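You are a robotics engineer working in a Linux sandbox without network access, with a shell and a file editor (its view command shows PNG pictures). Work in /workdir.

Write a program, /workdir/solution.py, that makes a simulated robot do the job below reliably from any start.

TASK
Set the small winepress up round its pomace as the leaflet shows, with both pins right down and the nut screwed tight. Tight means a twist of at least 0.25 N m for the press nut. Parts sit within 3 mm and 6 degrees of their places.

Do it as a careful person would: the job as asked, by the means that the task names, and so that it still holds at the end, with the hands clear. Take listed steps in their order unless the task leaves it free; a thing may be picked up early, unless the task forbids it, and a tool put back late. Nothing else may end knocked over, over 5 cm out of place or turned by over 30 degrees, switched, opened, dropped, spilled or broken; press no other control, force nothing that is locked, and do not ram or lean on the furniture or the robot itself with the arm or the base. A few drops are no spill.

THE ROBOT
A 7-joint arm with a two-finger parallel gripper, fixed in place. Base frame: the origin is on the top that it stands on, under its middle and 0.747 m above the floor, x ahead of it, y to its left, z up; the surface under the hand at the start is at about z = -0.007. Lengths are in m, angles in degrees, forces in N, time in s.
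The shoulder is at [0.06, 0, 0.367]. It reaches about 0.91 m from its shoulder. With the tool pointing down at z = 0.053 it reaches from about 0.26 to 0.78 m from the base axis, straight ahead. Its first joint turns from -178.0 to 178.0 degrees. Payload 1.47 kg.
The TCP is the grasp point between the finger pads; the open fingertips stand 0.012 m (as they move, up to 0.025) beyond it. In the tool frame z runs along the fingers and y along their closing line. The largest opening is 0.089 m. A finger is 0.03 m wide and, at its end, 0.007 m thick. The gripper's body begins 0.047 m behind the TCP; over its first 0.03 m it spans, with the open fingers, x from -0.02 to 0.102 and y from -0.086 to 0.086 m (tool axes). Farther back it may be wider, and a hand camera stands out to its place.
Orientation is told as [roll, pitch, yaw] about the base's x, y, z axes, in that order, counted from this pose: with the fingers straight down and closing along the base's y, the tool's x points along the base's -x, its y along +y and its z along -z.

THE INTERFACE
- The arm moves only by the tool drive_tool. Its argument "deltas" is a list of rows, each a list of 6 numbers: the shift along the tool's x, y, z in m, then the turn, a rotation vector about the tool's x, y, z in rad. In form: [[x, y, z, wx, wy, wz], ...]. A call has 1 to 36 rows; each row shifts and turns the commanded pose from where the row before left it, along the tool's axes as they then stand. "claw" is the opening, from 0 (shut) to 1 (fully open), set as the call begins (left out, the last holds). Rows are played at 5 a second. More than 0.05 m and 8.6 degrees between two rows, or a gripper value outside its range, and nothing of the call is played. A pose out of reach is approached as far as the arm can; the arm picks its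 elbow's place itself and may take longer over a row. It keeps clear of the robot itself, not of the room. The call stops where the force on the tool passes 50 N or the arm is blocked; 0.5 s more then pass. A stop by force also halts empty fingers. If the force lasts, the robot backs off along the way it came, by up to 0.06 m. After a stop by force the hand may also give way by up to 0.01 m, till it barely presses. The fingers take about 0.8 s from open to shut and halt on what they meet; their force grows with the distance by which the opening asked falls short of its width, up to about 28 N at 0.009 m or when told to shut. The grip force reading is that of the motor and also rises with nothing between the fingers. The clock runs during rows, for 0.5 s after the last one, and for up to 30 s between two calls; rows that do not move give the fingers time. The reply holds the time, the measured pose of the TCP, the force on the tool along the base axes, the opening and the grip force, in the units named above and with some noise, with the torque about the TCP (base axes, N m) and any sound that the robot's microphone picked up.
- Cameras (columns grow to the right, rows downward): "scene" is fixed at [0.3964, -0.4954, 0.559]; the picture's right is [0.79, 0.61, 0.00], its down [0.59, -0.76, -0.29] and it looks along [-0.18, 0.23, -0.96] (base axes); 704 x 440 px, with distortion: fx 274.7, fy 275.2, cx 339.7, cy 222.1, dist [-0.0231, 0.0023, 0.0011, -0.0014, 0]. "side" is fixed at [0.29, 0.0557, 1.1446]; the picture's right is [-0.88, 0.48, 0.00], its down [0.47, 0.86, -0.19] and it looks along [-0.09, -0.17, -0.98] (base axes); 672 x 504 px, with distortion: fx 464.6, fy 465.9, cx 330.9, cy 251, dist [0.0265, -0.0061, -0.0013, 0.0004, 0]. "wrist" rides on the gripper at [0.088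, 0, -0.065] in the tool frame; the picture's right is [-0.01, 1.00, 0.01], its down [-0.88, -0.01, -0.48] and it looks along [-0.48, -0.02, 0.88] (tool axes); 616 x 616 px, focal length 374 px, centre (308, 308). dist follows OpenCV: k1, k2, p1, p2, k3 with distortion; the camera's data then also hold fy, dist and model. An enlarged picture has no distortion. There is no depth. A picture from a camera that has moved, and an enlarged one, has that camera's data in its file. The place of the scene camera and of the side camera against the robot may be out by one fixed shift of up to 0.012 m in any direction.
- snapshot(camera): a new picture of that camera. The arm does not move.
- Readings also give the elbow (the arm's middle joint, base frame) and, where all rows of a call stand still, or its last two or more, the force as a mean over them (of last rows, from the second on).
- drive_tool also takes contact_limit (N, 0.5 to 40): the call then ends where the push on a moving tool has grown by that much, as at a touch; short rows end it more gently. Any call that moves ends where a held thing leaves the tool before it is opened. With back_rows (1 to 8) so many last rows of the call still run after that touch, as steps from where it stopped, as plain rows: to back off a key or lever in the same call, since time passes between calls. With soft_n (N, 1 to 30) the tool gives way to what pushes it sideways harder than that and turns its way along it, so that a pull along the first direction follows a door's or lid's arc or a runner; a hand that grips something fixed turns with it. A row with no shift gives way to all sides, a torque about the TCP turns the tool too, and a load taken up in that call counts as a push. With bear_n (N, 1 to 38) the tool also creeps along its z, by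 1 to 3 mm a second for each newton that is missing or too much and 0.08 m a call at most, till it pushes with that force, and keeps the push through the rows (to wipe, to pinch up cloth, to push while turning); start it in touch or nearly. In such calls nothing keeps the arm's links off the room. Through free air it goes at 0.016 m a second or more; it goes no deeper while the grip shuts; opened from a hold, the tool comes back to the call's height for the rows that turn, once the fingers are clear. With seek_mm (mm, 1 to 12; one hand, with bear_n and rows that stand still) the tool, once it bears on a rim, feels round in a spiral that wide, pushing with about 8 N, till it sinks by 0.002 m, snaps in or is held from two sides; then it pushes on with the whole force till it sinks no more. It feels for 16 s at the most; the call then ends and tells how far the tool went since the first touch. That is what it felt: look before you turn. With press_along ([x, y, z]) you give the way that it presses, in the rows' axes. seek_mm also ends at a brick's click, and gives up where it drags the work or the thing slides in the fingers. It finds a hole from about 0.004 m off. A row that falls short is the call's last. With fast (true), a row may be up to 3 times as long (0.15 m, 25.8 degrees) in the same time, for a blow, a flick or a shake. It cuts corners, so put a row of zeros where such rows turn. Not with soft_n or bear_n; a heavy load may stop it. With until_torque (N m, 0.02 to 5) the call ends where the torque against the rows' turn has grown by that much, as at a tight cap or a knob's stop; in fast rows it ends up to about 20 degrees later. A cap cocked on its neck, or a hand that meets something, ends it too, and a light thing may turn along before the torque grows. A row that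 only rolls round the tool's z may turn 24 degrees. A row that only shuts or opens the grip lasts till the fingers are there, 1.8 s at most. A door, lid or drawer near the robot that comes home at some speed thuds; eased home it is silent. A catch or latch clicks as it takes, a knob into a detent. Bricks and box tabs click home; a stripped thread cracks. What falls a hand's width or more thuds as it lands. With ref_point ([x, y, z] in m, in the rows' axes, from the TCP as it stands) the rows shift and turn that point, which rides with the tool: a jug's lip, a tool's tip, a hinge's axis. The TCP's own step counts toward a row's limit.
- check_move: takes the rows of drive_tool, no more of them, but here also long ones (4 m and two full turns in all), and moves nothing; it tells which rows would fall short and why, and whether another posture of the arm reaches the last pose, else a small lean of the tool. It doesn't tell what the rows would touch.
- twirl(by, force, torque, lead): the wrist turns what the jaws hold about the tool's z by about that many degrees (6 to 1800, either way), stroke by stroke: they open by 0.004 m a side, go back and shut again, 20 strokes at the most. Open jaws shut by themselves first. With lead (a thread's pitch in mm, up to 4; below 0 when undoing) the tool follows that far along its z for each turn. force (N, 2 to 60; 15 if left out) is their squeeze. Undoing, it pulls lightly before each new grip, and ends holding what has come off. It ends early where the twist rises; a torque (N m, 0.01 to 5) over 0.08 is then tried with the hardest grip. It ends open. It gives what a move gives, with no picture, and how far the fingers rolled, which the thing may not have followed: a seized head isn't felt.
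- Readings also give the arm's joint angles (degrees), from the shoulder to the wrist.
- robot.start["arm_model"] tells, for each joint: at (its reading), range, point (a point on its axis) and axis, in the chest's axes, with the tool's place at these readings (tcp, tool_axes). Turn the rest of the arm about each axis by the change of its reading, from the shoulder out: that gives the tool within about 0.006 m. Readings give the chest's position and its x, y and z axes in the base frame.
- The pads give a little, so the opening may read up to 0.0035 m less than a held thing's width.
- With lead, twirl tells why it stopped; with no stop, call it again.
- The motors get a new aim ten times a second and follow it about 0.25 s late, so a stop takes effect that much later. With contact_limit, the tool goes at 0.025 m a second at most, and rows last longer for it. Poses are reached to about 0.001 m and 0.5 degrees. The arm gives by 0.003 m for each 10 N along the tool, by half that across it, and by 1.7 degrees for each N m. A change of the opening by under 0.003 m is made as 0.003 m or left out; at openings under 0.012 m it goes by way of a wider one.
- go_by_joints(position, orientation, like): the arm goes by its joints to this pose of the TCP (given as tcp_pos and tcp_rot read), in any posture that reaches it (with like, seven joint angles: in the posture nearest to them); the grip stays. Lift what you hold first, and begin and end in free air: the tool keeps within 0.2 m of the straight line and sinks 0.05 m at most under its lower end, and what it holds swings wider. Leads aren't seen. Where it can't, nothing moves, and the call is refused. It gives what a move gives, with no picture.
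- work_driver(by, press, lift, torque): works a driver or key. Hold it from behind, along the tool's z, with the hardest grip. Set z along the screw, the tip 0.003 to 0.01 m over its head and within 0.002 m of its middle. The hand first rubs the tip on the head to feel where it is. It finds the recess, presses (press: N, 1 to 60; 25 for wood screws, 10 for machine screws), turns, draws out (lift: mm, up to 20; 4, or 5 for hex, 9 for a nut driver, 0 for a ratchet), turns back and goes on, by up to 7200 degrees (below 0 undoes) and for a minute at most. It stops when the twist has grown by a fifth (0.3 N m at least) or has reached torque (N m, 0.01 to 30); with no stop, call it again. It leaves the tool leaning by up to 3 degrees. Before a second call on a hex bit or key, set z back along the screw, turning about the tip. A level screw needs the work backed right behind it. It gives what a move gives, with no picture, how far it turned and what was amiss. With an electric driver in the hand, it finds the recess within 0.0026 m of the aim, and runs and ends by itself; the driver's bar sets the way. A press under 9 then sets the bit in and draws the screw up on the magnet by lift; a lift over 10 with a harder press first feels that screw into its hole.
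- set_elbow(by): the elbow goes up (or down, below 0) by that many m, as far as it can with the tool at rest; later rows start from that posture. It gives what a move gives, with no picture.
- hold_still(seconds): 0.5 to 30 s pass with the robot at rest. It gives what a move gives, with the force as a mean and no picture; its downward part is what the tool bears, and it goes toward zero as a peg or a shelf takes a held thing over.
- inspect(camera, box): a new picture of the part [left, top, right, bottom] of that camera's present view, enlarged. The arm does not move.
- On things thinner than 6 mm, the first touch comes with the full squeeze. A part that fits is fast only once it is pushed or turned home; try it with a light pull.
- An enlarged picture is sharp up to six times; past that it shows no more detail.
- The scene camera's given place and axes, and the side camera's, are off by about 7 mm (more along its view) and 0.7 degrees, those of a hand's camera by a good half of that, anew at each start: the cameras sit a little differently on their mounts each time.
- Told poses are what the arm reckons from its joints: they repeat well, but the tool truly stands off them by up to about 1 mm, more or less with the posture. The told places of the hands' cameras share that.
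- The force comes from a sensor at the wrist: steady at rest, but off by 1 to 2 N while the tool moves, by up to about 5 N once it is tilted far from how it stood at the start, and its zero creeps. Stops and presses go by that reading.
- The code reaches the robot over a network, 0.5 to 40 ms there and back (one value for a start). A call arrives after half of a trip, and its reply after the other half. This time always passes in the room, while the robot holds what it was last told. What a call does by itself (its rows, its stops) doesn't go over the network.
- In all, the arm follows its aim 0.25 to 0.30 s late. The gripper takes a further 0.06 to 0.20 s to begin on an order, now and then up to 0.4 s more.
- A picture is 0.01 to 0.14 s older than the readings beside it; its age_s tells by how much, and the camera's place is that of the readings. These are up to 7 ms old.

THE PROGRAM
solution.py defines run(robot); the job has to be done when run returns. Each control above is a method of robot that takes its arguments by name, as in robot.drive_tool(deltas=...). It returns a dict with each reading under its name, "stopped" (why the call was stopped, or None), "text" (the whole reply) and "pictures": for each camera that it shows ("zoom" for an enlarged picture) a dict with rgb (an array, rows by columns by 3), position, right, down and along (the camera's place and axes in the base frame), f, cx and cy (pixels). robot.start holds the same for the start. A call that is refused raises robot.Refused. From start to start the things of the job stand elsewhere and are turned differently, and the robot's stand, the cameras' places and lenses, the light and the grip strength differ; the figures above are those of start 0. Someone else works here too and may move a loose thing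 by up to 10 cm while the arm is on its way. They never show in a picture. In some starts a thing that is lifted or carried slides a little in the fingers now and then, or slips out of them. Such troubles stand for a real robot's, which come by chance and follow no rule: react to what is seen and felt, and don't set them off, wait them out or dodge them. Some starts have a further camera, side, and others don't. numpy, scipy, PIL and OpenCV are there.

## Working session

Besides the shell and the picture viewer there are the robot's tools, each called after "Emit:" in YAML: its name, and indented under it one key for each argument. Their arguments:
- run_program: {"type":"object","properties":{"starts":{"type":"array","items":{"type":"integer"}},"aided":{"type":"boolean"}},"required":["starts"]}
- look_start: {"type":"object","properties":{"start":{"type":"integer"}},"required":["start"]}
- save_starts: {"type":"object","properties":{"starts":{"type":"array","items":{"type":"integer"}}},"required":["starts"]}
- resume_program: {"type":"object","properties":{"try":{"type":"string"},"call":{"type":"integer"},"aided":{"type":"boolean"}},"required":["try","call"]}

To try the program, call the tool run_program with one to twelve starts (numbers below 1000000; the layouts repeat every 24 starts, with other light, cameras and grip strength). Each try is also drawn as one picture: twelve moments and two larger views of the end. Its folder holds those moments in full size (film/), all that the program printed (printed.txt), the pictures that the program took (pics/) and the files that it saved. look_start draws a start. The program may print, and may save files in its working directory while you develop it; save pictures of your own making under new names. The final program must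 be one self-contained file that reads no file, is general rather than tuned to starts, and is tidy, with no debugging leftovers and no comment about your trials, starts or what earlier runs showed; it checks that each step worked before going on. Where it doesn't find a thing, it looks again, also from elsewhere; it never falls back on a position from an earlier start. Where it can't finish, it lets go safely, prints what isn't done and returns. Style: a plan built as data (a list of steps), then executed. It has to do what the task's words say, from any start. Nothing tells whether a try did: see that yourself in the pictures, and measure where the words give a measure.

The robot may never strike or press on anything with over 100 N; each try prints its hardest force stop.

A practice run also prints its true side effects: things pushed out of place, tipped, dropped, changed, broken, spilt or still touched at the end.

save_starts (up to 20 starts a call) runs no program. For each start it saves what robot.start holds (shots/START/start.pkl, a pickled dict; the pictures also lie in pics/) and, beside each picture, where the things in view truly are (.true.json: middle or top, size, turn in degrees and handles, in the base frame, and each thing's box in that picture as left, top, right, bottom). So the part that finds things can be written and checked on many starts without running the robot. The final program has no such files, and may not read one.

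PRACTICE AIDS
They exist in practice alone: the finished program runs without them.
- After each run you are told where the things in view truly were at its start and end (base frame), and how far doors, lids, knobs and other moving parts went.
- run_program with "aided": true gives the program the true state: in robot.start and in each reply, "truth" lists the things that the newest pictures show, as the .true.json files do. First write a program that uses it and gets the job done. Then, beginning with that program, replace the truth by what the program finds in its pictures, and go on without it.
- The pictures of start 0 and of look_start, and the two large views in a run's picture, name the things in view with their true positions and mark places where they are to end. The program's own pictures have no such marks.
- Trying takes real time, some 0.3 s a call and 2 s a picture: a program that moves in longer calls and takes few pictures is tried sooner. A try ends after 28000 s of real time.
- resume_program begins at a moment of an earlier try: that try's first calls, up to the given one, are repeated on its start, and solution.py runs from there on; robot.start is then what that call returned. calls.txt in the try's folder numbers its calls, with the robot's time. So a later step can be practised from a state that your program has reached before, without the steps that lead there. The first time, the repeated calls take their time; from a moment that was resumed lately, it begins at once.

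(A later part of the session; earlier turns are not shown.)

```bash
cd /workdir && cat src/e_arm.py src/f_plan.py
```

```text
# ---------------------------------------------------------------- the arm

class Kinematics:
    """The arm's chain of joints, from the model that the robot gives."""

    def __init__(self, start):
        model, chest = start["arm_model"], np.array(start["chest position"])
        self.zero = np.radians(model["at"])
        self.limits = np.radians(np.array(model["range"]) + np.outer([6, 6, 6, 1.5, 6, 6, 6], [1, -1])).T
        self.pivots, self.axes = np.array(model["point"]) + chest, unit(np.array(model["axis"]))
        self.tool = shift(*(model["tcp"] + chest))
        self.tool[:3, :3] = np.transpose(model["tool_axes"])
        self.shoulder = self.pivots[0]

    def forward(self, joints):
        """Tool poses, joint places and joint axes for rows of joint angles."""
        chain = np.tile(np.eye(4), (len(joints), 1, 1))
        pivots, axes = [], []
        for angles, pivot, axis in zip((joints - self.zero).T, self.pivots, self.axes):
            pivots.append(chain[:, :3, :3] @ pivot + chain[:, :3, 3])
            axes.append(chain[:, :3, :3] @ axis)
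            link = np.tile(np.eye(4), (len(joints), 1, 1))
            link[:, :3, :3] = Rotation.from_rotvec(np.outer(angles, axis)).as_matrix()
            link[:, :3, 3] = pivot - link[:, :3, :3] @ pivot
            chain = chain @ link
        return chain @ self.tool, np.stack(pivots, 1), np.stack(axes, 1)

    def solve(self, poses):
        """Elbow-up joint angles for these tool poses, whether they reach them, and the joints' places."""
        poses = np.array(poses)
        polar = np.radians([self.to_polar(pose)[[0, 3]] for pose in poses])
        joints = np.c_[polar[:, 0], np.tile([0.2, 0, 1.8, 0, 1.0], (len(poses), 1)), -polar[:, 1]]
        for count in range(28):
            tools, pivots, axes = self.forward(joints)
            turns = Rotation.from_matrix(poses[:, :3, :3] @ tools[:, :3, :3].transpose(0, 2, 1)).as_rotvec()
            miss = np.c_[poses[:, :3, 3] - tools[:, :3, 3], 0.3 * turns][..., None]
            effect = np.concatenate([np.cross(axes, tools[:, None, :3, 3] - pivots), 0.3 * axes], 2)
            ease = (joints * [0, 0, -0.3, 0, -0.1, 0, 0] * (count < 18))[..., None]
            cause = effect.transpose(0, 2, 1)
            step = (ease + effect @ np.linalg.solve(cause @ effect + 2e-4 * np.eye(6), miss - cause @ ease))[..., 0]
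            joints = np.clip(joints + step / np.maximum(1, np.abs(step).max(1, keepdims=True) / 0.4), *self.limits)
        stretch = norm(pivots[:, 5] - self.shoulder) / (norm(pivots[:, 3] - self.shoulder) + norm(pivots[:, 5] - pivots[:, 3]))
        return np.degrees(joints), (norm(miss[..., 0]) < MM) & (stretch < 0.988), pivots

    def to_polar(self, pose):
        """A tool pose as bearing, distance and height about the first joint, then spin, lean and cant."""
        out = pose[:3, 3] - self.shoulder
        axes = turn("z", -bearing(out)) @ pose @ DOWN
        lean, cant = bearing([norm(axes[:2, 0]), -axes[2, 0]]), bearing([axes[2, 2], axes[2, 1]])
        return np.array([bearing(out), norm(out[:2]), pose[2, 3], yaw_of(axes), lean, cant])

    def from_polar(self, polar):
        angle, distance, height, spin, lean, cant = polar
        return (shift(*self.shoulder[:2]) @ turn("z", angle) @ shift(distance, 0, height)
                @ turn("z", spin) @ turn("y", lean) @ turn("x", cant) @ DOWN)

    def sweep(self, stations, step=0.04):
        """Tool poses, a row apart, that lead round the robot through these polar stations."""
        stations = np.array(stations)
        angle, distance, height, spin, lean, cant = np.diff(stations, axis=0).T
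        lengths = norm(np.c_[np.radians(angle) * np.maximum(stations[1:, 1], stations[:-1, 1]), distance, height])
        rows = np.r_[0, np.cumsum(np.maximum(lengths / step, (np.hypot(angle + spin, lean) + abs(cant)) / 8.3))]
        return [self.from_polar([np.interp(row, rows, column) for column in stations.T])
                for row in np.linspace(0, rows[-1], int(rows[-1]) + 2)[1:]]


def between(a, b, step=0.045, angle=8.4):
    """Poses on the straight way from a to b."""
    twist = to_twist(inverse(a) @ b)
    count = max(1, int(np.ceil(max(norm(twist[:3]) / step, np.degrees(norm(twist[3:])) / angle))))
    return [a @ from_twist(twist * (k + 1) / count) for k in range(count)]


class Arm:
    """Moves the tool and keeps track of its commanded pose."""

    def __init__(self, robot):
        self.robot = robot
        self.kinematics = Kinematics(robot.start)
        self.reading = robot.start
        self.aim = self.pose
        self.mount = np.eye(4)

    @property
    def pose(self):
        pose = shift(*self.reading["tcp_pos"])
        pose[:3, :3] = Rotation.from_euler("xyz", self.reading["tcp_rot"], degrees=True).as_matrix()
        return pose @ turn("y", 180)

    @property
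    def opening(self):
        return self.reading["opening"] / MM

    @property
    def twist(self):
        return self.reading["ft_torque"][2]

    @property
    def joints(self):
        return np.array(self.reading["joint angles"])

    def look(self):
        picture = self.robot.snapshot(camera="wrist")["pictures"]["wrist"]
        return View(picture, self.mount, self.pose, round(self.opening))

    def follow(self, poses, opening=None, rest=0, **options):
        """Drives through the poses; True if nothing stopped the tool."""
        if opening is not None:
            options["claw"] = float(np.clip(opening / WIDEST, 0, 1))
        poses = list(poses) + [poses[-1]] * rest
        for first in range(0, len(poses), 36):
            rows, aim = [], self.aim
            for pose in poses[first:first + 36]:
                row = to_twist(inverse(aim) @ pose)
                rows.append([*row[:3].round(4).tolist(), *np.radians(np.degrees(row[3:]).round(2)).tolist()])
                aim = aim @ from_twist(rows[-1])
            self.reading = self.robot.drive_tool(deltas=rows, **options)
            stopped = self.reading["stopped"] or "out of reach" in self.reading["text"]
            self.aim = self.pose if stopped else aim
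            if stopped:
                return False
        return True

    def line(self, goal, step=0.045, **options):
        return self.follow(between(self.aim, goal, step), **options)

    def trim(self, local=np.eye(4)):
        """Counts further moves from where a point that rides with the tool has come to rest."""
        self.aim = shift(*((self.pose - self.aim) @ local)[:3, 3]) @ self.aim

    def rise(self, height, step=0.02, **options):
        return self.line(shift(z=height) @ self.aim, step, **options)

    def set_fingers(self, opening):
        self.follow([self.aim], opening)

    def take_posture(self, pose):
        """Goes to a pose in free air and brings the elbow up, little by little."""
        joints = self.kinematics.solve([pose])[0][0]
        angles = Rotation.from_matrix((pose @ turn("y", 180))[:3, :3]).as_euler("xyz", degrees=True)
        for like in np.linspace(self.joints, joints, 2 + int(abs(joints - self.joints)[2] / 28))[1:]:
            self.reading = self.robot.go_by_joints(position=pose[:3, 3].tolist(), orientation=angles.tolist(),
                                                   like=like.tolist())
            self.aim = self.pose

    def mend_posture(self):
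        """Brings the elbow back up where it has strayed."""
        if abs(self.joints[2] - self.kinematics.solve([self.aim])[0][0, 2]) > 18:
            with suppress(self.robot.Refused):
                self.take_posture(self.aim)


# ---------------------------------------------------------------- choosing grips and routes

HOVER = 0.06
HANDLING = 15.0


def cheapest(options, rough, extra):
    """The option for which the rough and the extra cost add up to least, and that sum."""
    best, least = None, np.inf
    for option in sorted(options, key=rough):
        if rough(option) >= least:
            break
        cost = rough(option) + extra(option)
        if cost < least:
            best, least = option, cost
    return best, least


def shortest(graph, source, targets):
    """The nodes on the cheapest path to one of the targets, and its cost."""
    totals, before = dijkstra(graph, directed=False, indices=source, return_predecessors=True)
    path = [min(targets, key=totals.item)]
    while before[path[0]] >= 0:
        path.insert(0, before[path[0]])
    return path, totals[path[-1]]


def crowding(tree, points, margin):
    """A cost for each row of points that grows as they come within the margin of the tree's points."""
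    nearness = (1 - np.minimum(tree.query(points, distance_upper_bound=margin)[0] / margin, 1)) ** 2
    return 10 * nearness.max(-1) + 40 * nearness.mean(-1)


def tightness(tool, opening, cloud):
    """A cost for how near the hand comes to the points; endless where it would touch them."""
    local = apply(inverse(tool), cloud)
    local = local[((local > [-0.085, -0.115, -0.275]) & (local < [0.14, 0.115, 0.035])).all(1)]
    hulls, cost = hand_hulls(opening), 0.0
    for part, least, ample in ((hulls[:2] + hulls[5:7], 1.0, 4.0), (hulls[2:5] + hulls[7:], 3.5, 18.0)):
        gap = hull_distance(part, local).min(initial=1.0) / MM
        cost += np.inf if gap < least else 3 * (max(ample - gap, 0) / (ample - least)) ** 2
    return cost


class Hazard:
    """A grid of costs that grow steeply toward the known things and the unknown space."""
    CELL, MARGIN = 0.01, 0.04

    def __init__(self, scene, held):
        self.corner = np.r_[REACH_LOW, scene.table]
        self.size = np.r_[(REACH_HIGH - REACH_LOW) / self.CELL, 66].astype(int)
        self.costs = 0
        for points, weight in ((scene.cloud(held), 2.0), (scene.unknown.data, 1.5)):
            free = np.ones(self.size, bool)
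            free[self.cells(points)] = False
            gaps = np.clip(distance_transform_edt(free, self.CELL), 0.005, self.MARGIN)
            self.costs = self.costs + weight * ((self.MARGIN / gaps) ** 3 - 1)
        self.built_on = self.costs[..., :25].max(2) > 10

    def cells(self, points):
        cells = ((points - self.corner) / self.CELL + 0.5).astype(np.int32)
        return tuple(np.clip(cells[..., axis], 0, self.size[axis] - 1) for axis in range(3))

    def of(self, bodies):
        """A cost for each row of points, which also keeps them off the table."""
        costs = self.costs[self.cells(bodies)]
        return costs.max(-1) + 4 * costs.mean(-1) + 1e4 * np.maximum(self.corner[2] + 0.015 - bodies[..., 2].min(-1), 0)

    def of_fall(self, loads):
        """A cost for how far each load would fall, and for what it would fall on."""
        heights = np.maximum(loads[..., 2].min(-1) - self.corner[2], 0)
        return (4 * (1 - np.exp(-heights / 0.08)) + 8 * heights) * (1 + self.built_on[self.cells(loads)[:2]].mean(-1))


def descent(pose):
    return [shift(z=height) @ pose for height in (0.05, 0.02, 0.0)]


@dataclass(eq=False)
class Move:
    """A thing is taken with a grip and brought along a way; take and put are the turns by which it is counted."""
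    thing: Thing
    grip: Grip
    take: np.ndarray
    put: np.ndarray
    way: list
    cost: float
    lifts: bool = True


class Planner:
    def __init__(self, kinematics, scene):
        self.kinematics, self.scene = kinematics, scene
        self.shunned = []

    def strain(self, tools, known):
        """A cost for the arm's posture at each tool pose, and for poses that failed before; endless out of reach."""
        joints, reached, pivots = self.kinematics.solve(tools)
        low, high = np.degrees(self.kinematics.limits)
        spare = np.minimum(joints - low, high - joints)
        shares = np.linspace(0, 1, 8)[:, None, None]
        links = np.concatenate([pivots[:, a] + shares * (pivots[:, b] - pivots[:, a]) for a, b in ((3, 5), (5, 6))])
        links = links.transpose(1, 0, 2)
        cost = 3 * (np.maximum(1 - spare / [20, 20, 20, 5, 20, 20, 25], 0) ** 2).sum(1)
        cost += np.minimum(joints[:, 1] / 15 + 1.3, 0) ** 2 + np.minimum(norm(pivots[:, 5, :2] - pivots[:, 0, :2]) / 0.05 - 4, 0) ** 2
        cost += 5 * crowding(known, links, 0.1) + 3 * crowding(self.scene.unknown, links, 0.09)
        cost += 500 * np.maximum(self.scene.table + 0.07 - links[..., 2].min(1), 0)
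        for tool in self.shunned:
            cost += 20 * np.exp(-(((tools - tool) / [0.6, 0.6, 0.6, 0.04]) ** 2).sum((1, 2)))
        return np.where(reached, cost, np.inf)

    def effort(self, grip, way, cloud, known):
        """A cost for moving a thing along a way with a grip, and for drawing the open hand back from its end."""
        tools = [pose @ grip.tool for pose in way[::-1]]
        tools += [tools[0] @ shift(z=-back) for back in (0.02, HOVER)]
        if min(apply(tool, hand_corners(grip.opening))[:, 2].min() for tool in tools) < self.scene.table + 1.5 * MM:
            return np.inf
        tight = 0.0
        for tool in tools:
            tight = max(tight, tightness(tool, grip.opening, cloud))
            if tight == np.inf:
                return tight
        hands = np.array([apply(tool, hand_cloud(grip.opening)) for tool in tools])
        return tight + 3 * crowding(self.scene.unknown, hands, 0.03).max() + self.strain(tools, known).max()

    def choose(self, thing, grips, goals, stops=(), last_grips=None):
        """The first of the cheapest moves that bring a thing along one of the goals, if need be by way of stops.

        Goals and stops are ways: lists of the thing's poses that end where it is set down.
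        """
        cloud, spins, grips = self.scene.cloud(thing), thing.kind.turns, [grip for grip in grips if grip.lifts]
        known, ways = cKDTree(cloud), [descent(thing.pose), *goals, *stops]
        ends = np.array([[way[-1] @ spin for spin in spins] for way in ways])
        tools = np.array([ends @ grip.tool for grip in grips])
        usable = np.array([(poses[..., 2, :3] @ hand_corners(grip.opening).T).min(-1) + poses[..., 2, 3] > self.scene.table
                           for grip, poses in zip(grips, tools)])
        usable[[grip not in (last_grips or grips) for grip in grips], 1:1 + len(goals)] = False
        costs, checked = np.full(usable.shape, np.inf), set()
        if usable.any():
            costs[usable] = self.strain(tools[usable], known)
        handling = np.array([[(HANDLING + grip.cost) / 2] for grip in grips])
        graph = np.zeros((len(ways) + len(grips),) * 2)
        while True:
            graph[len(ways):, :len(ways)] = np.nan_to_num(costs.min(2) + handling, posinf=0)
            path, total = shortest(csr_matrix(graph), 0, range(1, 1 + len(goals)))
            if total == np.inf:
                return None
            pairs = [(max(pair) - len(ways), min(pair)) for pair in zip(path, path[1:])]
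            holds = [(grip, way, costs[grip, way].argmin()) for grip, way in pairs]
            if checked.issuperset(holds):
                (grip, _, take), (_, way, put) = holds[:2]
                return Move(thing, grips[grip], spins[take], spins[put], ways[way], total)
            for grip, way, spin in set(holds) - checked:
                costs[grip, way, spin] = self.effort(grips[grip], [pose @ spins[spin] for pose in ways[way]], cloud, known)
            checked.update(holds)

    def slide(self, thing, grips, goals):
        """The cheapest move that slides a thing straight to one of the goals, each a pose and its cost."""
        cloud, spins = self.scene.cloud(thing), thing.kind.turns
        known = cKDTree(cloud)
        holds = list(itertools.product(grips, range(len(spins))))
        strains = dict(zip(holds, self.strain([thing.pose @ spins[spin] @ grip.tool for grip, spin in holds], known)))

        @lru_cache(maxsize=None)
        def taking(grip, spin):
            return self.effort(grip, [thing.pose @ spins[spin]], cloud, known)

        def extra(option):
            (grip, spin), (goal, _) = option
            way = [pose @ spins[spin] for pose in between(thing.pose, goal, 0.02)]
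            return taking(grip, spin) + (self.effort(grip, way, cloud, known) if taking(grip, spin) < np.inf else 0)

        best, cost = cheapest(itertools.product(holds, goals), lambda option: option[0][0].cost + strains[option[0]] + option[1][1], extra)
        if best is None:
            return None
        (grip, spin), (goal, _) = best
        return Move(thing, grip, spins[spin], spins[spin], [goal], cost, lifts=False)

    def lanes(self, thing):
        """Poses to which a thing can slide, each with a cost for how cramped or far it lies there."""
        scene, body, goals = self.scene, apply(thing.pose, thing.shape.cloud), []
        round_it = cKDTree(np.vstack([scene.cloud(thing), scene.unknown.data]))
        least = min(round_it.query(body)[0].min() - MM, 0.008)
        for angle, length in itertools.product(range(0, 360, 20), (0.04, 0.07, 0.11)):
            way = apply(turn("z", angle), [length, 0, 0])
            gaps = [round_it.query(body + share * way)[0].min() for share in np.linspace(0.1, 1, 8)]
            if min(gaps) > least and gaps[-1] > 0.008:
                distance = norm((thing.middle + way - self.kinematics.shoulder)[:2])
                goals.append((shift(*way) @ thing.pose, 100 * max(abs(distance - 0.48) - 0.16, 0) - 100 * min(gaps[-1], 0.06)))
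        return goals

    def stops(self, thing, tilts, count=2):
        """Ways to set a thing down on free parts of the table, at these tilts; a pin stands only in its block."""
        scene, ways = self.scene, []
        if thing.kind is PIN:
            tilts = PIN.rests[1:]
            ways = [[shift(z=height) @ hole for height in (0.06, 0.038, 0.0)] for hole in scene.pin_holes()]
        spots = np.array([self.kinematics.from_polar([angle, distance, scene.table, 0, 0, 0])[:3, 3]
                          for angle in range(-100, 91, 5) for distance in np.arange(0.3, 0.66, 0.025)])
        room = cKDTree(np.vstack([scene.cloud(thing), scene.unknown.data])[:, :2]).query(spots[:, :2])[0] - thing.shape.radius
        costs = np.where(room > 0.01, norm(spots - thing.middle) - 6 * np.minimum(room, 0.07), np.inf)
        for _ in range(count):
            spot = spots[costs.argmin()]
            if costs.min() < np.inf:
                ways += [descent(shift(*spot) @ turn("z", yaw) @ thing.shape.laid(tilt))
                         for tilt in tilts for yaw in range(0, 360, 45)]
            costs[norm(spots - spot) < 0.15] = np.inf
        return ways

    def outlook(self, point, start, views, *left_out):
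        """A tool pose from which the camera sees a point, from another side than in these pictures."""
        known, polar = cKDTree(self.scene.cloud(*left_out)), self.kinematics.to_polar(shift(*point) @ DOWN)
        sights = [shift(*-(CAMERA + distance * np.array([-0.34, 0, 0.94]))) for distance in (0.3, 0.36, 0.46)]
        tools = np.array([self.kinematics.from_polar([*polar[:3], *angles]) @ sight for sight in sights
                          for angles in itertools.product(range(-120, 121, 60), range(-50, 11, 15), (-15, 0, 15))])
        rays = np.array([apply(tool, CAMERA) for tool in tools]) - point
        hands = np.array([apply(tool, hand_cloud(int(WIDEST))) for tool in tools])
        costs = self.strain(tools, known) + 8 * (1 - unit(rays)[:, 2]) + 6 * norm(rays)
        costs += [apart(start, tool)[1] / 90 + 9 * (tool[2, 3] < 0.22) for tool in tools]
        for tree in (known, self.scene.unknown):
            costs += 3 * crowding(tree, hands, 0.06) + crowding(tree, point + np.linspace(0.2, 1, 12)[:, None] * rays[:, None], 0.03) / 4
        for view in views:
            costs += 6 * np.maximum(1 - norm(unit(rays) - unit(view.eye - point)) / 0.45, 0)
        return tools[costs.argmin()]

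    def route(self, start, goal, opening, held=None):
        """Legs that keep the hand clear of things and its load low: each has its tool poses and whether it is tight."""
        kinematics, known = self.kinematics, cKDTree(self.scene.cloud(held))
        load = apply(held.local, held.shape.coarse) if held else np.empty((0, 3))
        body, ends = np.vstack([load, hand_cloud(opening)]), [kinematics.to_polar(start), kinematics.to_polar(goal)]

        def room(tools):
            points = np.array([apply(tool, body) for tool in tools])
            gaps = [tree.query(points, distance_upper_bound=0.05)[0] for tree in (known, self.scene.unknown)]
            return np.min([*gaps, 2 * (points[..., 2] - self.scene.table)], axis=(0, 2))

        tools = kinematics.sweep(ends)
        if held or room([start, *tools]).min() < 0.04 or self.strain(tools, known).max() > 3:
            tools = kinematics.sweep(self.detour(*ends, body, len(load), known, Hazard(self.scene, held)), 0.025 if held else 0.035)
        tight = room([start, *tools]) < 0.014
        swing = np.cumsum(abs(np.diff(kinematics.solve([start, *tools])[0][:, 0])) + 1)
        legs = itertools.groupby(zip(tools, tight[:-1] | tight[1:], swing // 33), lambda row: row[1:])
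        return [([row[0] for row in rows], tight) for (tight, _), rows in legs]

    def detour(self, a, b, body, loaded, known, hazard):
        """The cheapest polar stations from a to b, on a grid of progress, distance and height."""
        def marks(column, others):
            others = others[np.minimum(abs(others - a[column]), abs(others - b[column])) > 0.012]
            return np.unique(np.r_[a[column], b[column], others])

        shares = np.linspace(0, 1, len(self.kinematics.sweep([a, np.r_[b[0], a[1:3], b[3:]]], 0.03)) + 1)
        distances = marks(1, np.arange(0.22, max(a[1], b[1], 0.66), 0.03))
        heights = marks(2, np.arange(min(a[2], b[2]), max(a[2], b[2], 0.46), 0.03))
        stations = np.tile((a + np.outer(shares, b - a))[:, None, None], (1, len(distances), len(heights), 1))
        stations[..., 1], stations[..., 2] = distances[:, None], heights
        tools, costs = np.zeros((*stations.shape[:3], 4, 4)), np.ones(stations.shape[:3])
        for layer, poses, cost in zip(stations, tools, costs):
            poses[:] = self.kinematics.from_polar(layer[0, 0] * [1, 0, 0, 1, 1, 1])
            poses[..., :3, 3] += layer[..., 1:3] @ turn("z", layer[0, 0, 0])[:3, ::2].T
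            points = body @ poses[0, 0, :3, :3].T + poses[..., None, :3, 3]
            cost += hazard.of(points) + (hazard.of_fall(points[..., :loaded, :]) if loaded else 0)
        first, second = cKDTree(np.argwhere(costs)).query_pairs(1.8, output_type="ndarray").T
        lengths = norm((tools.reshape(-1, 16)[first] - tools.reshape(-1, 16)[second]) * np.tile([0.07, 0.07, 0.07, 1], 4))
        source, target = (np.ravel_multi_index((layer, distances.searchsorted(end[1]), heights.searchsorted(end[2])), costs.shape)
                          for layer, end in ((0, a), (len(shares) - 1, b)))
        checked = np.zeros(costs.shape, bool)
        while True:
            graph = csr_matrix((lengths * (costs.flat[first] + costs.flat[second]) + 1e-9, (first, second)), (costs.size,) * 2)
            path, _ = shortest(graph, source, [target])
            near = np.isin(np.arange(costs.size), path).reshape(costs.shape)
            if checked[near].all():
                break
            fresh = binary_dilation(near, iterations=2) & ~checked
            costs[fresh] += np.minimum(self.strain(tools[fresh], known) ** 2, 1e4)
            checked |= fresh
        stations = stations.reshape(-1, 6)[path]
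        return [a, *(stations[1:] + stations[:-1]) / 2, b]
```

```bash
cd /workdir && cat src/g_job.py
```

```text
# ---------------------------------------------------------------- looking and handling

class Job:
    def __init__(self, robot):
        self.arm = Arm(robot)
        self.kinematics = self.arm.kinematics
        self.scene = Scene()
        self.planner = Planner(self.kinematics, self.scene)
        self.base = self.scene.lost[0]
        self.held = self.grip = None
        self.tight = False
        self.troubles = Trouble, robot.Refused
        self.circles = itertools.cycle((0.46, 0.36, 0.54))

    # ---- moving about

    def travel(self, goal, opening=None):
        """Brings the tool to a pose in free air, slowly and by feel where the way is tight."""
        arm = self.arm
        for tools, tight in self.planner.route(arm.aim, goal, round(max(arm.opening, opening or 0)), self.held):
            free = arm.follow(tools, opening, **({"contact_limit": 8} if tight else {}))
            self.check_hold()
            if not free:
                self.planner.shunned.append(goal)
                raise Trouble("the arm did not get there")
            if not tight:
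                arm.mend_posture()

    def sweep_to(self, polar):
        kinematics = self.kinematics
        if not self.arm.follow(kinematics.sweep([kinematics.to_polar(self.arm.aim), polar]), rest=1):
            raise Trouble("the arm was stopped")

    # ---- finding things

    def overview(self, distance):
        """Pictures of the whole table from above."""
        arm, views = self.arm, []
        here = self.kinematics.to_polar(arm.aim)[0]
        arm.rise(0.48 - arm.aim[2, 3], 0.045, opening=WIDEST)
        arm.take_posture(self.kinematics.from_polar([here, 0.42, 0.5, 0, -27, 0]))
        for angle in np.linspace(-100, 88, 8)[::1 if here < 0 else -1]:
            self.sweep_to([angle, distance, 0.5, 0, -27, 0])
            views.append(arm.look())
        return views

    def find_base(self, views):
        """Finds the base and looks at it from four sides; while it is bare, that also tells how the camera sits."""
        arm, scene, base = self.arm, self.scene, self.base
        base.pose = Search(views, REACH_LOW, REACH_HIGH, scene.table, 0.005).likely(base.shape, np.eye(4), 0, 1)[0][1]
        angle, distance = self.kinematics.to_polar(base.pose @ DOWN)[:2]
        self.sweep_to([angle, distance, 0.45, -135, 0, 0])
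        close = []
        for spin in (-135, -45, 45, 135):
            self.sweep_to([angle, distance, 0.33, spin, 0, 0])
            close.append(arm.look())

        def refine():
            if all(thing.holder is None for thing in scene.things):
                base.pose, arm.mount = calibrate(base.shape, base.pose, views + close)
                scene.table = base.pose[2, 3]
                for view in views + close:
                    view.pose = view.told @ arm.mount

        base.pose = fit(base.shape, base.pose, close, (8, 8, 8, 0.01, 0.01, 0.1), scene.besides(), (18, 14, 10, 6))
        refine()
        x, y = centre = base.pose[:2, 3]
        search = Search(close, centre - 0.145, centre + 0.145, scene.table, 0.002)
        marks = search.likely(Shape(*base_marks()), np.eye(4), 360, 1)[0][1]
        base.pose = fit(base.shape, shift(x, y, scene.table) @ turn("z", yaw_of(marks)), close, STANDING, scene.besides())
        refine()
        if likeness(base.shape, base.pose, close, scene.besides()) < 0.65:
            raise Trouble("the press base was not found")
        scene.regain(base)
        return close

    def survey(self):
        """Looks all over the table for the lost things and for free space, each time from elsewhere."""
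        scene, views = self.scene, self.overview(next(self.circles))
        close = self.find_base(views) if self.base in scene.lost else []
        search = Search(views + close, REACH_LOW, REACH_HIGH, scene.table, 0.0025)
        for thing in list(scene.lost):
            scene.find(thing, search, close=False)
        if close:
            scene.carve(views + close)

    def look_at(self, thing, views=()):
        """These pictures and two more of the thing's place, from other sides."""
        arm, views = self.arm, list(views)
        for _ in range(2):
            self.travel(self.planner.outlook(thing.middle, arm.aim, views, thing), WIDEST)
            views.append(arm.look())
        return views

    def review(self, *things):
        """Looks whether these things and those round the first are where they were, and finds those that are not."""
        scene, views, middle = self.scene, self.look_at(things[0]), things[0].middle
        for thing in list(scene.things):
            plain = sum(view.share(thing.shape, thing.pose, scene.besides(thing)) for view in views) > 1.3
            if thing in things or plain and norm(thing.middle - middle) < 0.25 and (not thing.holder or self.base in things):
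                if not scene.measure(thing, views, thing.freedom):
                    scene.lose(thing)
            if self.base in scene.lost:
                raise Trouble("the press base is not where it was")
        near = [thing for thing in scene.lost if norm((thing.middle - middle)[:2]) < 0.25]
        if near:
            views = self.look_at(near[0], views)
        for thing in near:
            centre = thing.middle[:2]
            scene.find(thing, Search(views, centre - 0.27, centre + 0.27, scene.table, 0.0025), close=True)
        if any(thing in scene.lost for thing in things):
            self.planner.shunned += [view.tool for view in views]

    def seek(self, thing):
        """Looks for a lost thing where it was last, then all over the table, then closely at the likeliest spot."""
        last = thing.pose
        for look in (lambda: self.review(thing), self.survey, lambda: self.review(thing)):
            look()
            if thing not in self.scene.lost:
                return
        thing.pose = last
        raise Trouble(f"a {thing.kind.name} was not found")

    # ---- measuring

    def check_hold(self):
        if self.held and abs(self.arm.opening - self.grip.width + 1) > 4.5:
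            raise Trouble(f"the fingers do not hold the {self.held.kind.name}")

    def sight(self):
        """Measures the held thing and the base in one picture, where enough of them is in sight."""
        self.check_hold()
        scene, thing, base, view = self.scene, self.held, self.base, self.arm.look()
        if len(view.edges(thing.shape, thing.pose, scene.besides(thing))) > 0.6 * len(view.edges(thing.shape, thing.pose)):
            pinch = self.arm.pose @ self.grip.anchor
            if not (scene.measure(thing, [view], (2, 0.3, 2, 0.8, 4, 3), pinch, least=SURE)
                    or scene.measure(thing, [view], (3, 0.9, 4, 4, 8, 5), pinch, (14, 10, 7, 5, 3, 2, 1.5), FOUND)):
                raise Trouble(f"the {thing.kind.name} is not in the fingers as it was")
        near = norm((thing.middle - base.middle)[:2]) < 0.13
        if near and len(view.edges(base.shape, base.pose, scene.besides(base))) > 60:
            if not scene.measure(base, [view], (0.5, 0.5, 0.1, 0.01, 0.01, 0.1), reaches=(5, 3, 2, 1.5)):
                raise Trouble("the press base is not where it was")

    def at(self, seat, x=0.0, y=0.0, z=0.0, yaw=0.0):
        """The pose that lies off a seat by so many millimetres along its axes."""
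        return self.base.pose @ seat @ shift(x * MM, y * MM, z * MM) @ turn("z", yaw)

    def offset(self, seat):
        """How far the held thing is off a seat (mm)."""
        return (inverse(self.at(seat)) @ self.held.pose)[:3, 3] / MM

    def turned_to(self, thing, seat):
        """The seat, turned as the thing allows so that it comes nearest to how the thing lies."""
        if thing.kind.symmetry and thing.kind is not NUT:
            return min((seat @ spin for spin in thing.kind.turns), key=lambda turned: apart(thing.pose, self.at(turned))[1])
        return seat @ turn("z", yaw_of(inverse(self.at(seat)) @ thing.pose))

    def misfit(self, thing, seat):
        """How far (mm) any point of a thing is off its place in a seat, sideways and in height."""
        cloud = thing.shape.cloud
        misses = (apply(thing.pose, cloud) - apply(self.at(self.turned_to(thing, seat)), cloud)) / MM
        return norm(misses[:, :2]).max(), max(misses[:, 2].max(), -misses[:, 2].min() / 2)

    def seat_near(self, thing, aside, above):
        """The seat that a thing is off by no more than this (mm), if there is one."""
        return next((seat for step in PLAN if step.kind is thing.kind for seat in step.seats
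                     if np.less(self.misfit(thing, seat), (aside, above)).all()), None)

    # ---- taking and putting

    def grasp(self, move):
        """Brings the open hand to a thing, looks at it once more and shuts the fingers on it."""
        arm, thing, grip = self.arm, move.thing, move.grip
        thing.pose = thing.pose @ move.take
        self.travel(thing.pose @ grip.tool @ shift(z=-HOVER), grip.opening)
        self.planner.shunned.append(arm.aim)
        if not self.scene.measure(thing, [arm.look()], np.minimum(thing.freedom, STANDING)):
            raise Trouble(f"the {thing.kind.name} is not where it was")
        arm.line(thing.pose @ grip.tool @ shift(z=-0.04), rest=1)
        arm.trim()
        if not arm.line(thing.pose @ grip.tool, 4 * MM, contact_limit=4):
            arm.line(arm.aim @ shift(z=-0.04))
            raise Trouble("the fingers met something")
        arm.set_fingers(0)
        self.held, self.grip = thing, grip
        thing.pose, thing.seat = thing.pose @ inverse(move.put), None
        thing.give_to(arm)
        self.check_hold()
        self.planner.shunned.pop()

    def lift(self):
        """Raises the held thing till it is clear of all that stands round it."""
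        self.check_hold()
        body, cloud = apply(self.held.pose, self.held.shape.cloud), self.scene.cloud(self.held)
        near = cloud[cKDTree(body[:, :2]).query(cloud[:, :2], distance_upper_bound=6 * MM)[0] < 1]
        rise = max(near[:, 2].max(initial=-1) - body[:, 2].min(), 0) + 0.02
        if not self.carry(shift(z=rise) @ self.arm.aim @ self.held.local, 5 * MM, contact_limit=12):
            raise Trouble(f"the {self.held.kind.name} is caught")

    def carry(self, pose, step=0.045, **options):
        """Moves the held thing straight to a pose; True if nothing stopped it."""
        free = self.arm.line(pose @ inverse(self.held.local), step, **options)
        self.check_hold()
        return free

    def poise(self, pose, within=0.45):
        """Brings the held thing to a pose close by, within so many millimetres."""
        for _ in range(3):
            distance, angle = apart(self.held.pose, pose)
            if distance < within * MM and angle < 0.8:
                break
            self.arm.trim(self.held.local)
            self.carry(pose, rest=3, contact_limit=6)

    def lower(self, seat, gap):
        """Lowers the held thing to within gap (mm) of a seat; where it meets a rim, it feels round for the way on."""
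        height, tries = max(self.offset(seat)[2] - 1.2, 0), 0
        feelers = apply(turn("z", bearing((inverse(self.at(seat)) @ self.arm.aim)[:, 1])), FEELERS)
        for _ in range(14):
            self.poise(self.at(seat, *feelers[tries, :2], height + 1.2))
            self.carry(self.at(seat, *feelers[tries, :2], -6), 1.5 * MM, contact_limit=3)
            sunk = height - self.offset(seat)[2]
            height -= sunk
            if height < gap:
                return
            self.sight()
            tries = 0 if sunk > 4 and tries else tries + 1
        raise Stuck(f"the {self.held.kind.name} does not go right down")

    def let_go(self, holder=None):
        arm = self.arm
        self.held.give_to(holder)
        self.held = None
        arm.set_fingers(max(self.grip.opening, arm.opening + 8))
        arm.line(arm.aim @ shift(z=-HOVER), 0.012)

    def park(self, way):
        """Sets the held thing down off the press."""
        self.travel(way[0] @ inverse(self.held.local))
        with suppress(Trouble):
            self.sight()
        self.carry(way[1], 4 * MM, contact_limit=4)
        self.lower(inverse(self.base.pose) @ way[-1], 15) if tilt_of(way[-1]) < 1 else self.set_down()
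        self.let_go()

    def set_down(self):
        """Lowers the held thing where it is, till it touches."""
        fall = apply(self.held.pose, self.held.shape.cloud)[:, 2].min() - self.scene.table + 0.01
        self.arm.rise(-fall, 2 * MM, contact_limit=3)

    def aside(self, thing, grips):
        """A move that sets a thing down on a free spot, as nearly upright as the hand can."""
        kind = thing.kind
        for tilt in (0, 30, 50, 70):
            tilts = [turn("y", tilt) @ turn("z", side) for side in range(0, max(kind.symmetry, 1) if tilt else 1, 90)]
            goals = self.planner.stops(thing, tilts)
            move = goals and self.planner.choose(thing, grips, goals)
            if move:
                return move
        return None

    def free_hand(self):
        """Leaves the hand empty: what it still holds is set down, where it is if there is no better place."""
        arm, thing = self.arm, self.held
        if thing and self.seat_near(thing, 12, 14) is None:
            with suppress(*self.troubles):
                self.lift()
                move = self.aside(thing, [Grip(inverse(thing.local), self.grip.anchor, self.grip.width, 0)])
                if move:
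                    thing.pose = thing.pose @ inverse(move.put)
                    self.park(move.way)
        if self.held:
            if arm.opening > 3:
                self.set_down()
                self.let_go()
            self.held = None
            self.scene.lose(thing)

    # ---- the steps

    def free_seats(self, step):
        return [seat for seat in step.seats if all(thing.seat is not seat for thing in self.scene.things)]

    def plan(self, step, thing):
        """The next move that brings a thing toward a free seat, and that seat if it gets there."""
        kind, planner, move = thing.kind, self.planner, None
        seat = self.seat_near(thing, step.way[step.entry][1] + 12, step.way[step.entry][2] + 5)
        seats = self.free_seats(step)
        if any(seat is free for free in seats):
            move = planner.slide(thing, step.grips, [(self.at(self.turned_to(thing, seat)), 0.0)])
            if move:
                return move, seat
        seats = [(seat, yaw) for seat in seats for yaw in step.yaws]
        goals = [[self.at(seat @ turn("z", yaw), *offset) for offset in step.way] for seat, yaw in seats]
        if not self.scene.roofed(thing):
            move = planner.choose(thing, step.grips, goals)
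            if not move or move.cost > 2.2 * HANDLING:
                move = planner.choose(thing, kind.grips, goals, planner.stops(thing, kind.rests), step.grips)
            if move:
                return move, next((seat for (seat, _), way in zip(seats, goals) if way is move.way), None)
            move = self.aside(thing, kind.grips)
        move = move or planner.slide(thing, kind.grips, planner.lanes(thing))
        if not move:
            raise Trouble(f"the hand cannot get at the {kind.name}")
        move.cost = 9 * HANDLING
        return move, None

    def deliver(self, step, seat):
        """Brings the held thing along the step's way and puts it in; where it is stopped, it backs out and starts anew."""
        for _ in range(3):
            passed = []
            try:
                for offset in step.way[:step.entry + 1]:
                    free = self.carry(self.at(seat, *offset), 4 * MM, contact_limit=3)
                    self.sight()
                    if not free and norm(self.offset(seat) - offset) > 2:
                        raise Stuck
                    self.poise(self.at(seat, *offset), 1.0)
                    passed.append(offset)
                return step.action(self, seat)
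            except Stuck:
                for offset in reversed(passed):
                    self.carry(self.at(seat, *offset), contact_limit=10)
        raise Trouble(f"the {step.kind.name} does not go into its place")

    def advance(self, step):
        """Moves one part of a step: to its seat if that can be done with one grip."""
        scene = self.scene
        for thing in [thing for thing in scene.lost if thing.kind is step.kind]:
            self.seek(thing)
        loose = [thing for thing in scene.all_of(step.kind) if thing.seat is None]
        move, seat = min((self.plan(step, thing) for thing in loose), key=lambda plan: plan[0].cost)
        thing, before = move.thing, {thing: thing.middle for thing in scene.things}
        self.review(thing)
        if thing in scene.lost or any(norm(other.middle - before[other]) > 4 * MM for other in before):
            return
        self.grasp(move)
        if move.lifts:
            self.lift()
            self.sight()
        if seat is None and move.lifts:
            self.park(move.way)
        elif seat is None:
            self.carry(shift(z=MM) @ move.way[-1], contact_limit=6)
            self.let_go()
        else:
            thing.nudges = 0 if move.lifts else thing.nudges + 1
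            if move.lifts:
                self.travel(move.way[0] @ inverse(thing.local))
                self.deliver(step, self.turned_to(thing, seat))
            else:
                step.action(self, self.turned_to(thing, seat))
            self.inspect(thing)

    def inspect(self, *things):
        """Looks at the press and notes which parts sit in their places."""
        self.review(*things, self.base)
        covered = False
        for step in PLAN[::-1]:
            for thing in self.scene.all_of(step.kind):
                thing.seat = self.seat_near(thing, 5 if covered else step.slack + 0.5 * thing.nudges, 4)
                if thing.kind is NUT and not self.tight:
                    thing.seat = None
                if thing.seat is not None:
                    thing.give_to(self.base)
                    thing.local[2, 3] = thing.seat[2, 3]
            covered |= len(self.free_seats(step)) < len(step.seats)

    def recover(self):
        """Empties the hand and finds out how the press stands."""
        self.free_hand()
        if self.base in self.scene.lost:
            self.survey()
        self.inspect()


FEELERS = [(x, y, 0) for x, y in [(0, 0), (0, 1.2), (0, -1.2), (1, 0), (-1, 0), (0, 2.6), (0, -2.6), (0, 4.2), (0, -4.2),
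                                  (1.5, 1.5), (-1.5, -1.5), (1.5, -1.5), (-1.5, 1.5), (0, 0), (0, 0)]]
FORK, CATCH, PITCH, TWIST = 70, 57.0, 2.0, 0.45


def set_in(job, seat):
    """Sets the held part down in its seat."""
    job.lower(seat, 2.5 if job.held.kind is PIN else 5.0)
    job.held.pose = job.at(seat, *job.offset(seat)[:2] / 2)
    job.let_go(job.base)


def slide_in(job, seat):
    """Slides the held half home on the tray's floor, so that its lugs pass those of its mate."""
    job.set_down()
    job.carry(job.at(seat, z=job.offset(seat)[2] - 0.4), 3 * MM, contact_limit=6)
    job.sight()
    job.poise(job.at(seat, z=job.offset(seat)[2] + 0.4), 0.35)
    job.let_go(job.base)


def tighten(arm, unloaded):
    """Turns on by small steps till the twist at rest is ample; False if it does not get so."""
    for _ in range(24):
        arm.follow([arm.aim @ turn("z", 1.5)], rest=3)
        if arm.twist - unloaded > TWIST:
            return True
    return False


def screw_on(job, seat):
    """Sets the held nut on the spindle and turns it down by its handle, half a turn at a time.

    The fingers stand FORK millimetres open; they meet the handle's two arms at CATCH degrees from its line.
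    """
    arm, nut = job.arm, job.held
    if job.offset(seat)[2] > 13:
        job.lower(seat, 13)
    job.let_go(job.base)
    angle, distance = job.kinematics.to_polar(job.base.pose @ DOWN)[:2]

    def fork(height, spin):
        return np.array([angle, distance, nut.pose[2, 3] + (height + fingertip(FORK)) * MM, spin, 0, 0])

    arm.set_fingers(FORK)
    for _ in range(20):
        if not job.scene.measure(nut, [arm.look()], (0.4, 0.4, 1, 0.3, 0.3, 5)):
            raise Trouble("the nut is not on the spindle as it was")
        first = (yaw_of(nut.pose) - angle - CATCH + 70) % 180 - 70
        job.sweep_to(fork(38, first + 12))
        if not arm.line(job.kinematics.from_polar(fork(10, first + 12)), contact_limit=5, rest=2):
            arm.rise(0.03)
            raise Trouble("the fingers met something")
        unloaded = arm.twist
        stroke = [job.kinematics.from_polar(fork(10, spin)) for spin in np.arange(first + 6, -96, -6)]
        job.tight = not arm.follow(stroke, until_torque=0.15) and tighten(arm, unloaded)
        last = job.kinematics.to_polar(arm.pose)[3]
        nut.pose = nut.pose @ shift(z=(last - first) / 360 * PITCH * MM) @ turn("z", last - first)
        arm.follow([job.kinematics.from_polar(fork(height, last + 7)) for height in (10, 10, 24, 38)])
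        if job.tight:
            return
    raise Trouble("the nut does not get tight")


@dataclass(eq=False)
class Step:
    """A step of the leaflet.

    seats are the places of its parts in the base's axes. A part comes to a seat by a way of offsets (mm)
    in the seat's axes, turned by one of the yaws; from the entry-th offset on, the action puts it in.
    It has to end within slack (mm) of the seat.
    """
    name: str
    kind: Kind
    grips: list
    seats: list
    way: list
    entry: int
    action: object = set_in
    slack: float = 2.4
    yaws: tuple = (0,)


def seats(count, x, z):
    return [turn("z", 180 * side) @ shift(x * MM, 0, z * MM) for side in range(count)]


PLAN = [
    Step("cage halves", HALF, HALF.grips, seats(2, 0, TRAY_FLOOR),
         [(0, 50, 38), (0, 22, 25), (0, 22, 3), (0, 11, 0), (0, 0, 0)], 2, slide_in, slack=2.0),
    Step("pins", PIN, [grip for grip in PIN.grips if grip.shows([0, 0, 0], PIN.shape.hulls[1:])], seats(2, SOCKET_X, 48), [(0, 0, 125), (0, 0, 100), (0, 0, 40), (0, 0, 0)], 1, slack=4.0),
    Step("boards", BOARD, BOARD.grips, seats(2, 0, 120), [(0, 15, 65), (0, 0.5, 45), (0, 0, 20), (0, 0, 0)], 1),
    Step("blocks", BLOCK, BLOCK.grips, seats(2, BLOCK_X, 136), [(10, 0, 55), (0, 0, 35), (0, 0, 5), (0, 0, 0)], 2),
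    Step("plate", PLATE, PLATE.grips, seats(1, 0, 170), [(0, 0, 75), (0, 0, 53), (0, 0, 0)], 1, slack=3.5),
    Step("nut", NUT, NUT.grips, seats(1, 0, 198), [(0, 0, 46), (0, 0, 24), (0, 0, 10)], 1, screw_on, slack=3.5,
         yaws=tuple(range(0, 180, 30))),
]


def run(robot):
    job = Job(robot)
    settled, rounds = False, Counter()
    while max(rounds.values(), default=0) < 12:
        rounds[sum(len(job.free_seats(step)) for step in PLAN)] += 1
        try:
            if not settled:
                job.recover()
            step = next((step for step in PLAN if job.free_seats(step)), None)
            if step is None:
                return
            job.advance(step)
            settled = True
        except job.troubles as trouble:
            print(trouble)
            settled = False
    with suppress(*job.troubles):
        job.free_hand()
        job.arm.rise(0.05)
    print("Not done:", ", ".join(step.name for step in PLAN if job.free_seats(step)))
```

```bash
cd /workdir && cat dev/route0.py dev/plan0.py dev/sum.sh dev/l.sh dev/sub.py && sed -n 1,66p dev/lib.py
```

```text
exec(open('/workdir/dev/plan0.py').read().split("if __name__")[0])
for i in map(int,sys.argv[1:]):
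    j=job_of(i)
    for step in PLAN:
        while j.free_seats(step):
            m,seat=min((j.plan(step,t) for t in j.scene.all_of(step.kind) if t.seat is None),key=lambda p:p[0].cost); t=m.thing
            if m.lifts:
                class H: pose=shift(z=.02+.035*(t.kind is PIN))@t.pose@m.take@m.grip.tool
                t.holder=H; t.local=inverse(m.put@m.grip.tool); t0=time.time()
                r=j.planner.route(H.pose,m.way[0]@inverse(t.local),m.grip.width,t)
                K=cKDTree(j.scene.cloud(t)); P=[apply(p@t.local,t.shape.cloud) for p,_ in r]
                print(i,t.kind.name,f'{m.cost:.0f} n{len(r)} tight{sum(x for _,x in r)} gap{min(K.query(p)[0].min() for p in P)*1000:.0f} h',*[round((p[:,2].min()-j.scene.table)*100) for p in P[::3]],f'{time.time()-t0:.1f}s')
            t.holder=None; t.pose=m.way[-1]; t.seat=seat
exec(open('/workdir/dev/lib.py').read())
class R: Refused=KeyError; start=pickle.load(open('/workdir/shots/0/start.pkl','rb'))
def job_of(i):
    j=Job(R); sc=j.scene; sc.table,th,u=pickle.load(open(f'/tmp/scene{i}.pkl','rb')); sc.unknown=cKDTree(u); sc.things=[Thing(KN[n],p) for n,p in th]; j.base=sc.things[0]; sc.lost=[]; return j
def play(j,step,only=None):
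    o=[]
    for _ in range(6):
        if not j.free_seats(step) or (only and only.seat is not None): break
        try: m,seat=min((j.plan(step,t) for t in ([only] if only else j.scene.all_of(step.kind)) if t.seat is None),key=lambda p:p[0].cost)
        except Trouble as e: o.append('STUCK'); break
        a=j.kinematics.to_polar(m.way[-1]@m.put@m.grip.tool); m.thing.pose=m.way[-1]; m.thing.seat=seat
        o.append(f"{m.cost-15:.0f}/{a[4]:.0f}" if seat is not None else f"PARK{m.cost-15:.0f}t{tilt_of(m.way[-1]):.0f}")
        if m.cost>130 and m.lifts and m.thing.kind is not PIN: p=m.way[-1]; m.thing.pose=shift(*p[:2,3],j.scene.table)@turn('z',yaw_of(p))
    return ' '.join(o)
if __name__=='__main__':
  for i in map(int,sys.argv[1:]):
    j=job_of(i); t0=time.time()
    print(f'{i:2d}',' | '.join(play(j,s) for s in PLAN),round(time.time()-t0),flush=True)
#!/bin/bash
# sum.sh RUN [width]: short story of each try
for d in /workdir/runs/$1*; do echo "== $(basename $d)"; grep -vE '^!! (grasp|seek|park)' $d/log.txt | grep -E '^(VERIFY|park|seek|survey|aside|!!|cpu|Traceback|[A-Za-z_.<>]*(Error|Trouble))|FAIL|FIND|REFUSED|check:|left the tool|heard|out of reach|blocked|passed' | sed -E 's/^!! advance: the/!!/; s/^VERIFY (cage )?/V /; s/ \(next call ([0-9]+)\)/@\1/; s/ d=\[[^]]*\].*//; s/^ +(#[0-9]+) [0-9.]+ .*g[0-9]+ (\[[^]]*\])? ?/\1 /; s/ at\[[^]]*\]//; s/ close=True ok=/ /; s/stopped in row [0-9]+: //; s/ ?\[(.., )*.?.?\]//' | cut -c1-${2:-90} | uniq | head -${3:-40} | tr '\n' ';' | sed 's/; */; /g'; echo; done
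#!/bin/bash
# l.sh RUNDIRPREFIX from to [width]: log lines between two call numbers
awk -v a=$2 -v b=$3 '{ if (match($0,/^ +(#|pic|PIC|FIND)[0-9]+/)) { s=substr($0,RSTART,RLENGTH); gsub(/[^0-9]/,"",s); n=s+0 } if (n>=a && n<=b) print }' /workdir/runs/$1/log.txt | grep -vE '^  (route|outlook)|se0' | sed -E 's/^ +//; s/stopped in row/row/; s/([[ ,])-?0\.0/\10/g' | cut -c1-${4:-150}
def sub(p, *pairs):
    p='/workdir/'+p; s=open(p).read()
    for a,b in zip(pairs[::2],pairs[1::2]):
        if '…' in a:
            x,y=a.split('…'); assert s.count(x)==1,(p,x,s.count(x)); i=s.index(x); j=s.index(y,i+len(x)) if y else len(s); s=s[:i]+b+s[j:]
        else:
            assert s.count(a)==1,(p,a,s.count(a)); s=s.replace(a,b)
    open(p,'w').write(s)
import sys,glob,pickle,time,os
for _f in sorted(glob.glob('/workdir/src/*.py')): exec(compile(open(_f).read(),_f,'exec'))
np.set_printoptions(suppress=True,precision=2,linewidth=170)
def load(i):
    return pickle.load(open(glob.glob(f'/workdir/runs/01[012]_start{i}/survey.pkl')[0],'rb'))
OFF={'press base':(12.5,0),'cage half':(32,180),'half-moon board':(29.5,180)}
def tpose(t):
    dy,fl=OFF.get(t['name'],(0,0))
    return shift(*t['centre'][:2],t['foot_top_z'][0])@turn('z',t['yaw']+fl)@shift(0,-dy*MM)
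def draw(v,shape,pose,others=(),col=(0,255,0),im=None,k=1):
    im=cv2.resize(v.rgb[:,:,::-1],None,fx=k,fy=k,interpolation=cv2.INTER_CUBIC) if im is None else im
    for u in (v.project(apply(pose,shape.points[v.edges(shape,pose,others)]))+.5)*k-.5: cv2.circle(im,(int(u[0]*16),int(u[1]*16)),10,col,-1,cv2.LINE_AA,4)
    return im
def tile(ims,cols,out='/workdir/dev/a.png',w=None):
    if w: ims=[cv2.resize(m,(w,int(w*ims[0].shape[0]/ims[0].shape[1])),interpolation=cv2.INTER_AREA) for m in ims]
    ims=list(ims)+[np.zeros_like(ims[0])]*(-len(ims)%cols)
    cv2.imwrite(out,np.vstack([np.hstack(ims[i:i+cols]) for i in range(0,len(ims),cols)]))
def truths(T):
    R={}
    for t in T:
        p=tpose(t)
        if not any(apart(p,q)[0]<.01 for q in R.get(t['name'],[])): R.setdefault(t['name'],[]).append(p)
    a,b=R['locking pin']; R['pin block']=[shift(*((a[:2,3]+b[:2,3])/2),R['press base'][0][2,3])@turn('z',bearing(a[:,3]-b[:,3]))]
    return R
def calibrated(i):
    D,T=load(i); R=truths(T); f=f'/tmp/cal{i}.pkl'
    V=[View(p,np.eye(4),tool,o) for tag,p,tool,o in D if tag!='start']
    if not os.path.exists(f):
        B=base_shape(); pickle.dump(calibrate(B,fit(B,R['press base'][0],V[-4:],(8,8,8,.01,.01,4),reaches=(14,10,6)),V),open(f,'wb'))
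    p,m=pickle.load(open(f,'rb'))
    for v in V: v.pose=v.told@m
    return V,p,R
import json
KN={k.name:k for k in KINDS}
def run_pics(run):
    R=[int(l.split()[0][1:]) for l in open(f'/workdir/runs/{run}/log.txt') if 'REFUSED' in l]
    def n(k):
        for r in R: k+=r<=k
        return k
    N=[n(int(l.split()[0])) for l in open(f'/workdir/runs/{run}/calls.txt') if l.split()[-1] in('snapshot','inspect')]
    F=sorted([f for f in glob.glob(f'/workdir/runs/{run}/pics/*.png') if not os.path.basename(f).startswith('000')],key=lambda f:int(os.path.basename(f).split('_')[0]))
    return dict(zip(N,F))
def picture(f):
    p=json.load(open(f[:-3]+'json')); p['rgb']=cv2.imread(f)[:,:,::-1]; return p
def measures(run,want=lambda m:True):
    P=run_pics(run); f=open(f'/workdir/runs/{run}/measures.pkl','rb')
    while True:
        try: m=pickle.load(f)
        except EOFError: return
        m['n']=m['views'][-1][0]
        if not want(m) or any(n not in P for n,_,_ in m['views']): continue
        m['V']=[View(picture(P[n]),m['mount'],t,o) for n,t,o in m['views']]; m['O']=[(KN[k].shape,p) for k,p in m['others']]; m['K']=KN[m['kind']]
        yield m
def tw(p):
    t=to_twist(p); return np.r_[t[:3]*1000,np.degrees(t[3:])]
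def scene_of(m):
    s=Scene(); s.table=m['table']; s.things=[Thing(KN[k],p) for k,p in m['others']]; t=Thing(m['K'],m['before']); s.lost=[t]; return s,t
def terr(m,p):
    T=[t for t in m['truth'] if t['name'].endswith(m['kind'])]; c=apply(p,m['K'].shape.middle)
    return min([c-t['centre'] for t in T],key=norm,default=np.full(3,np.nan))*1000
def state(run,n=None):
    F=sorted(glob.glob(f'/workdir/runs/{run}/state*.pkl'),key=lambda f:int(f.split('state')[1][:-4])); f=F[0] if n is None else [f for f in F if int(f.split('state')[1][:-4])<=n][-1]
    S=pickle.load(open(f,'rb')); s=Scene(); s.table=S['table']; s.unknown=cKDTree(S['unknown'].astype(float)); s.things=[Thing(KN[k],p) for k,p,h in S['things']]; s.lost=[]
    for t,(k,p,h) in zip(s.things,S['things']): t.holder=None if h is None else s.things[h]
    return s,S
def kin(): return Kinematics(pickle.load(open('/workdir/shots/0/start.pkl','rb')))
```

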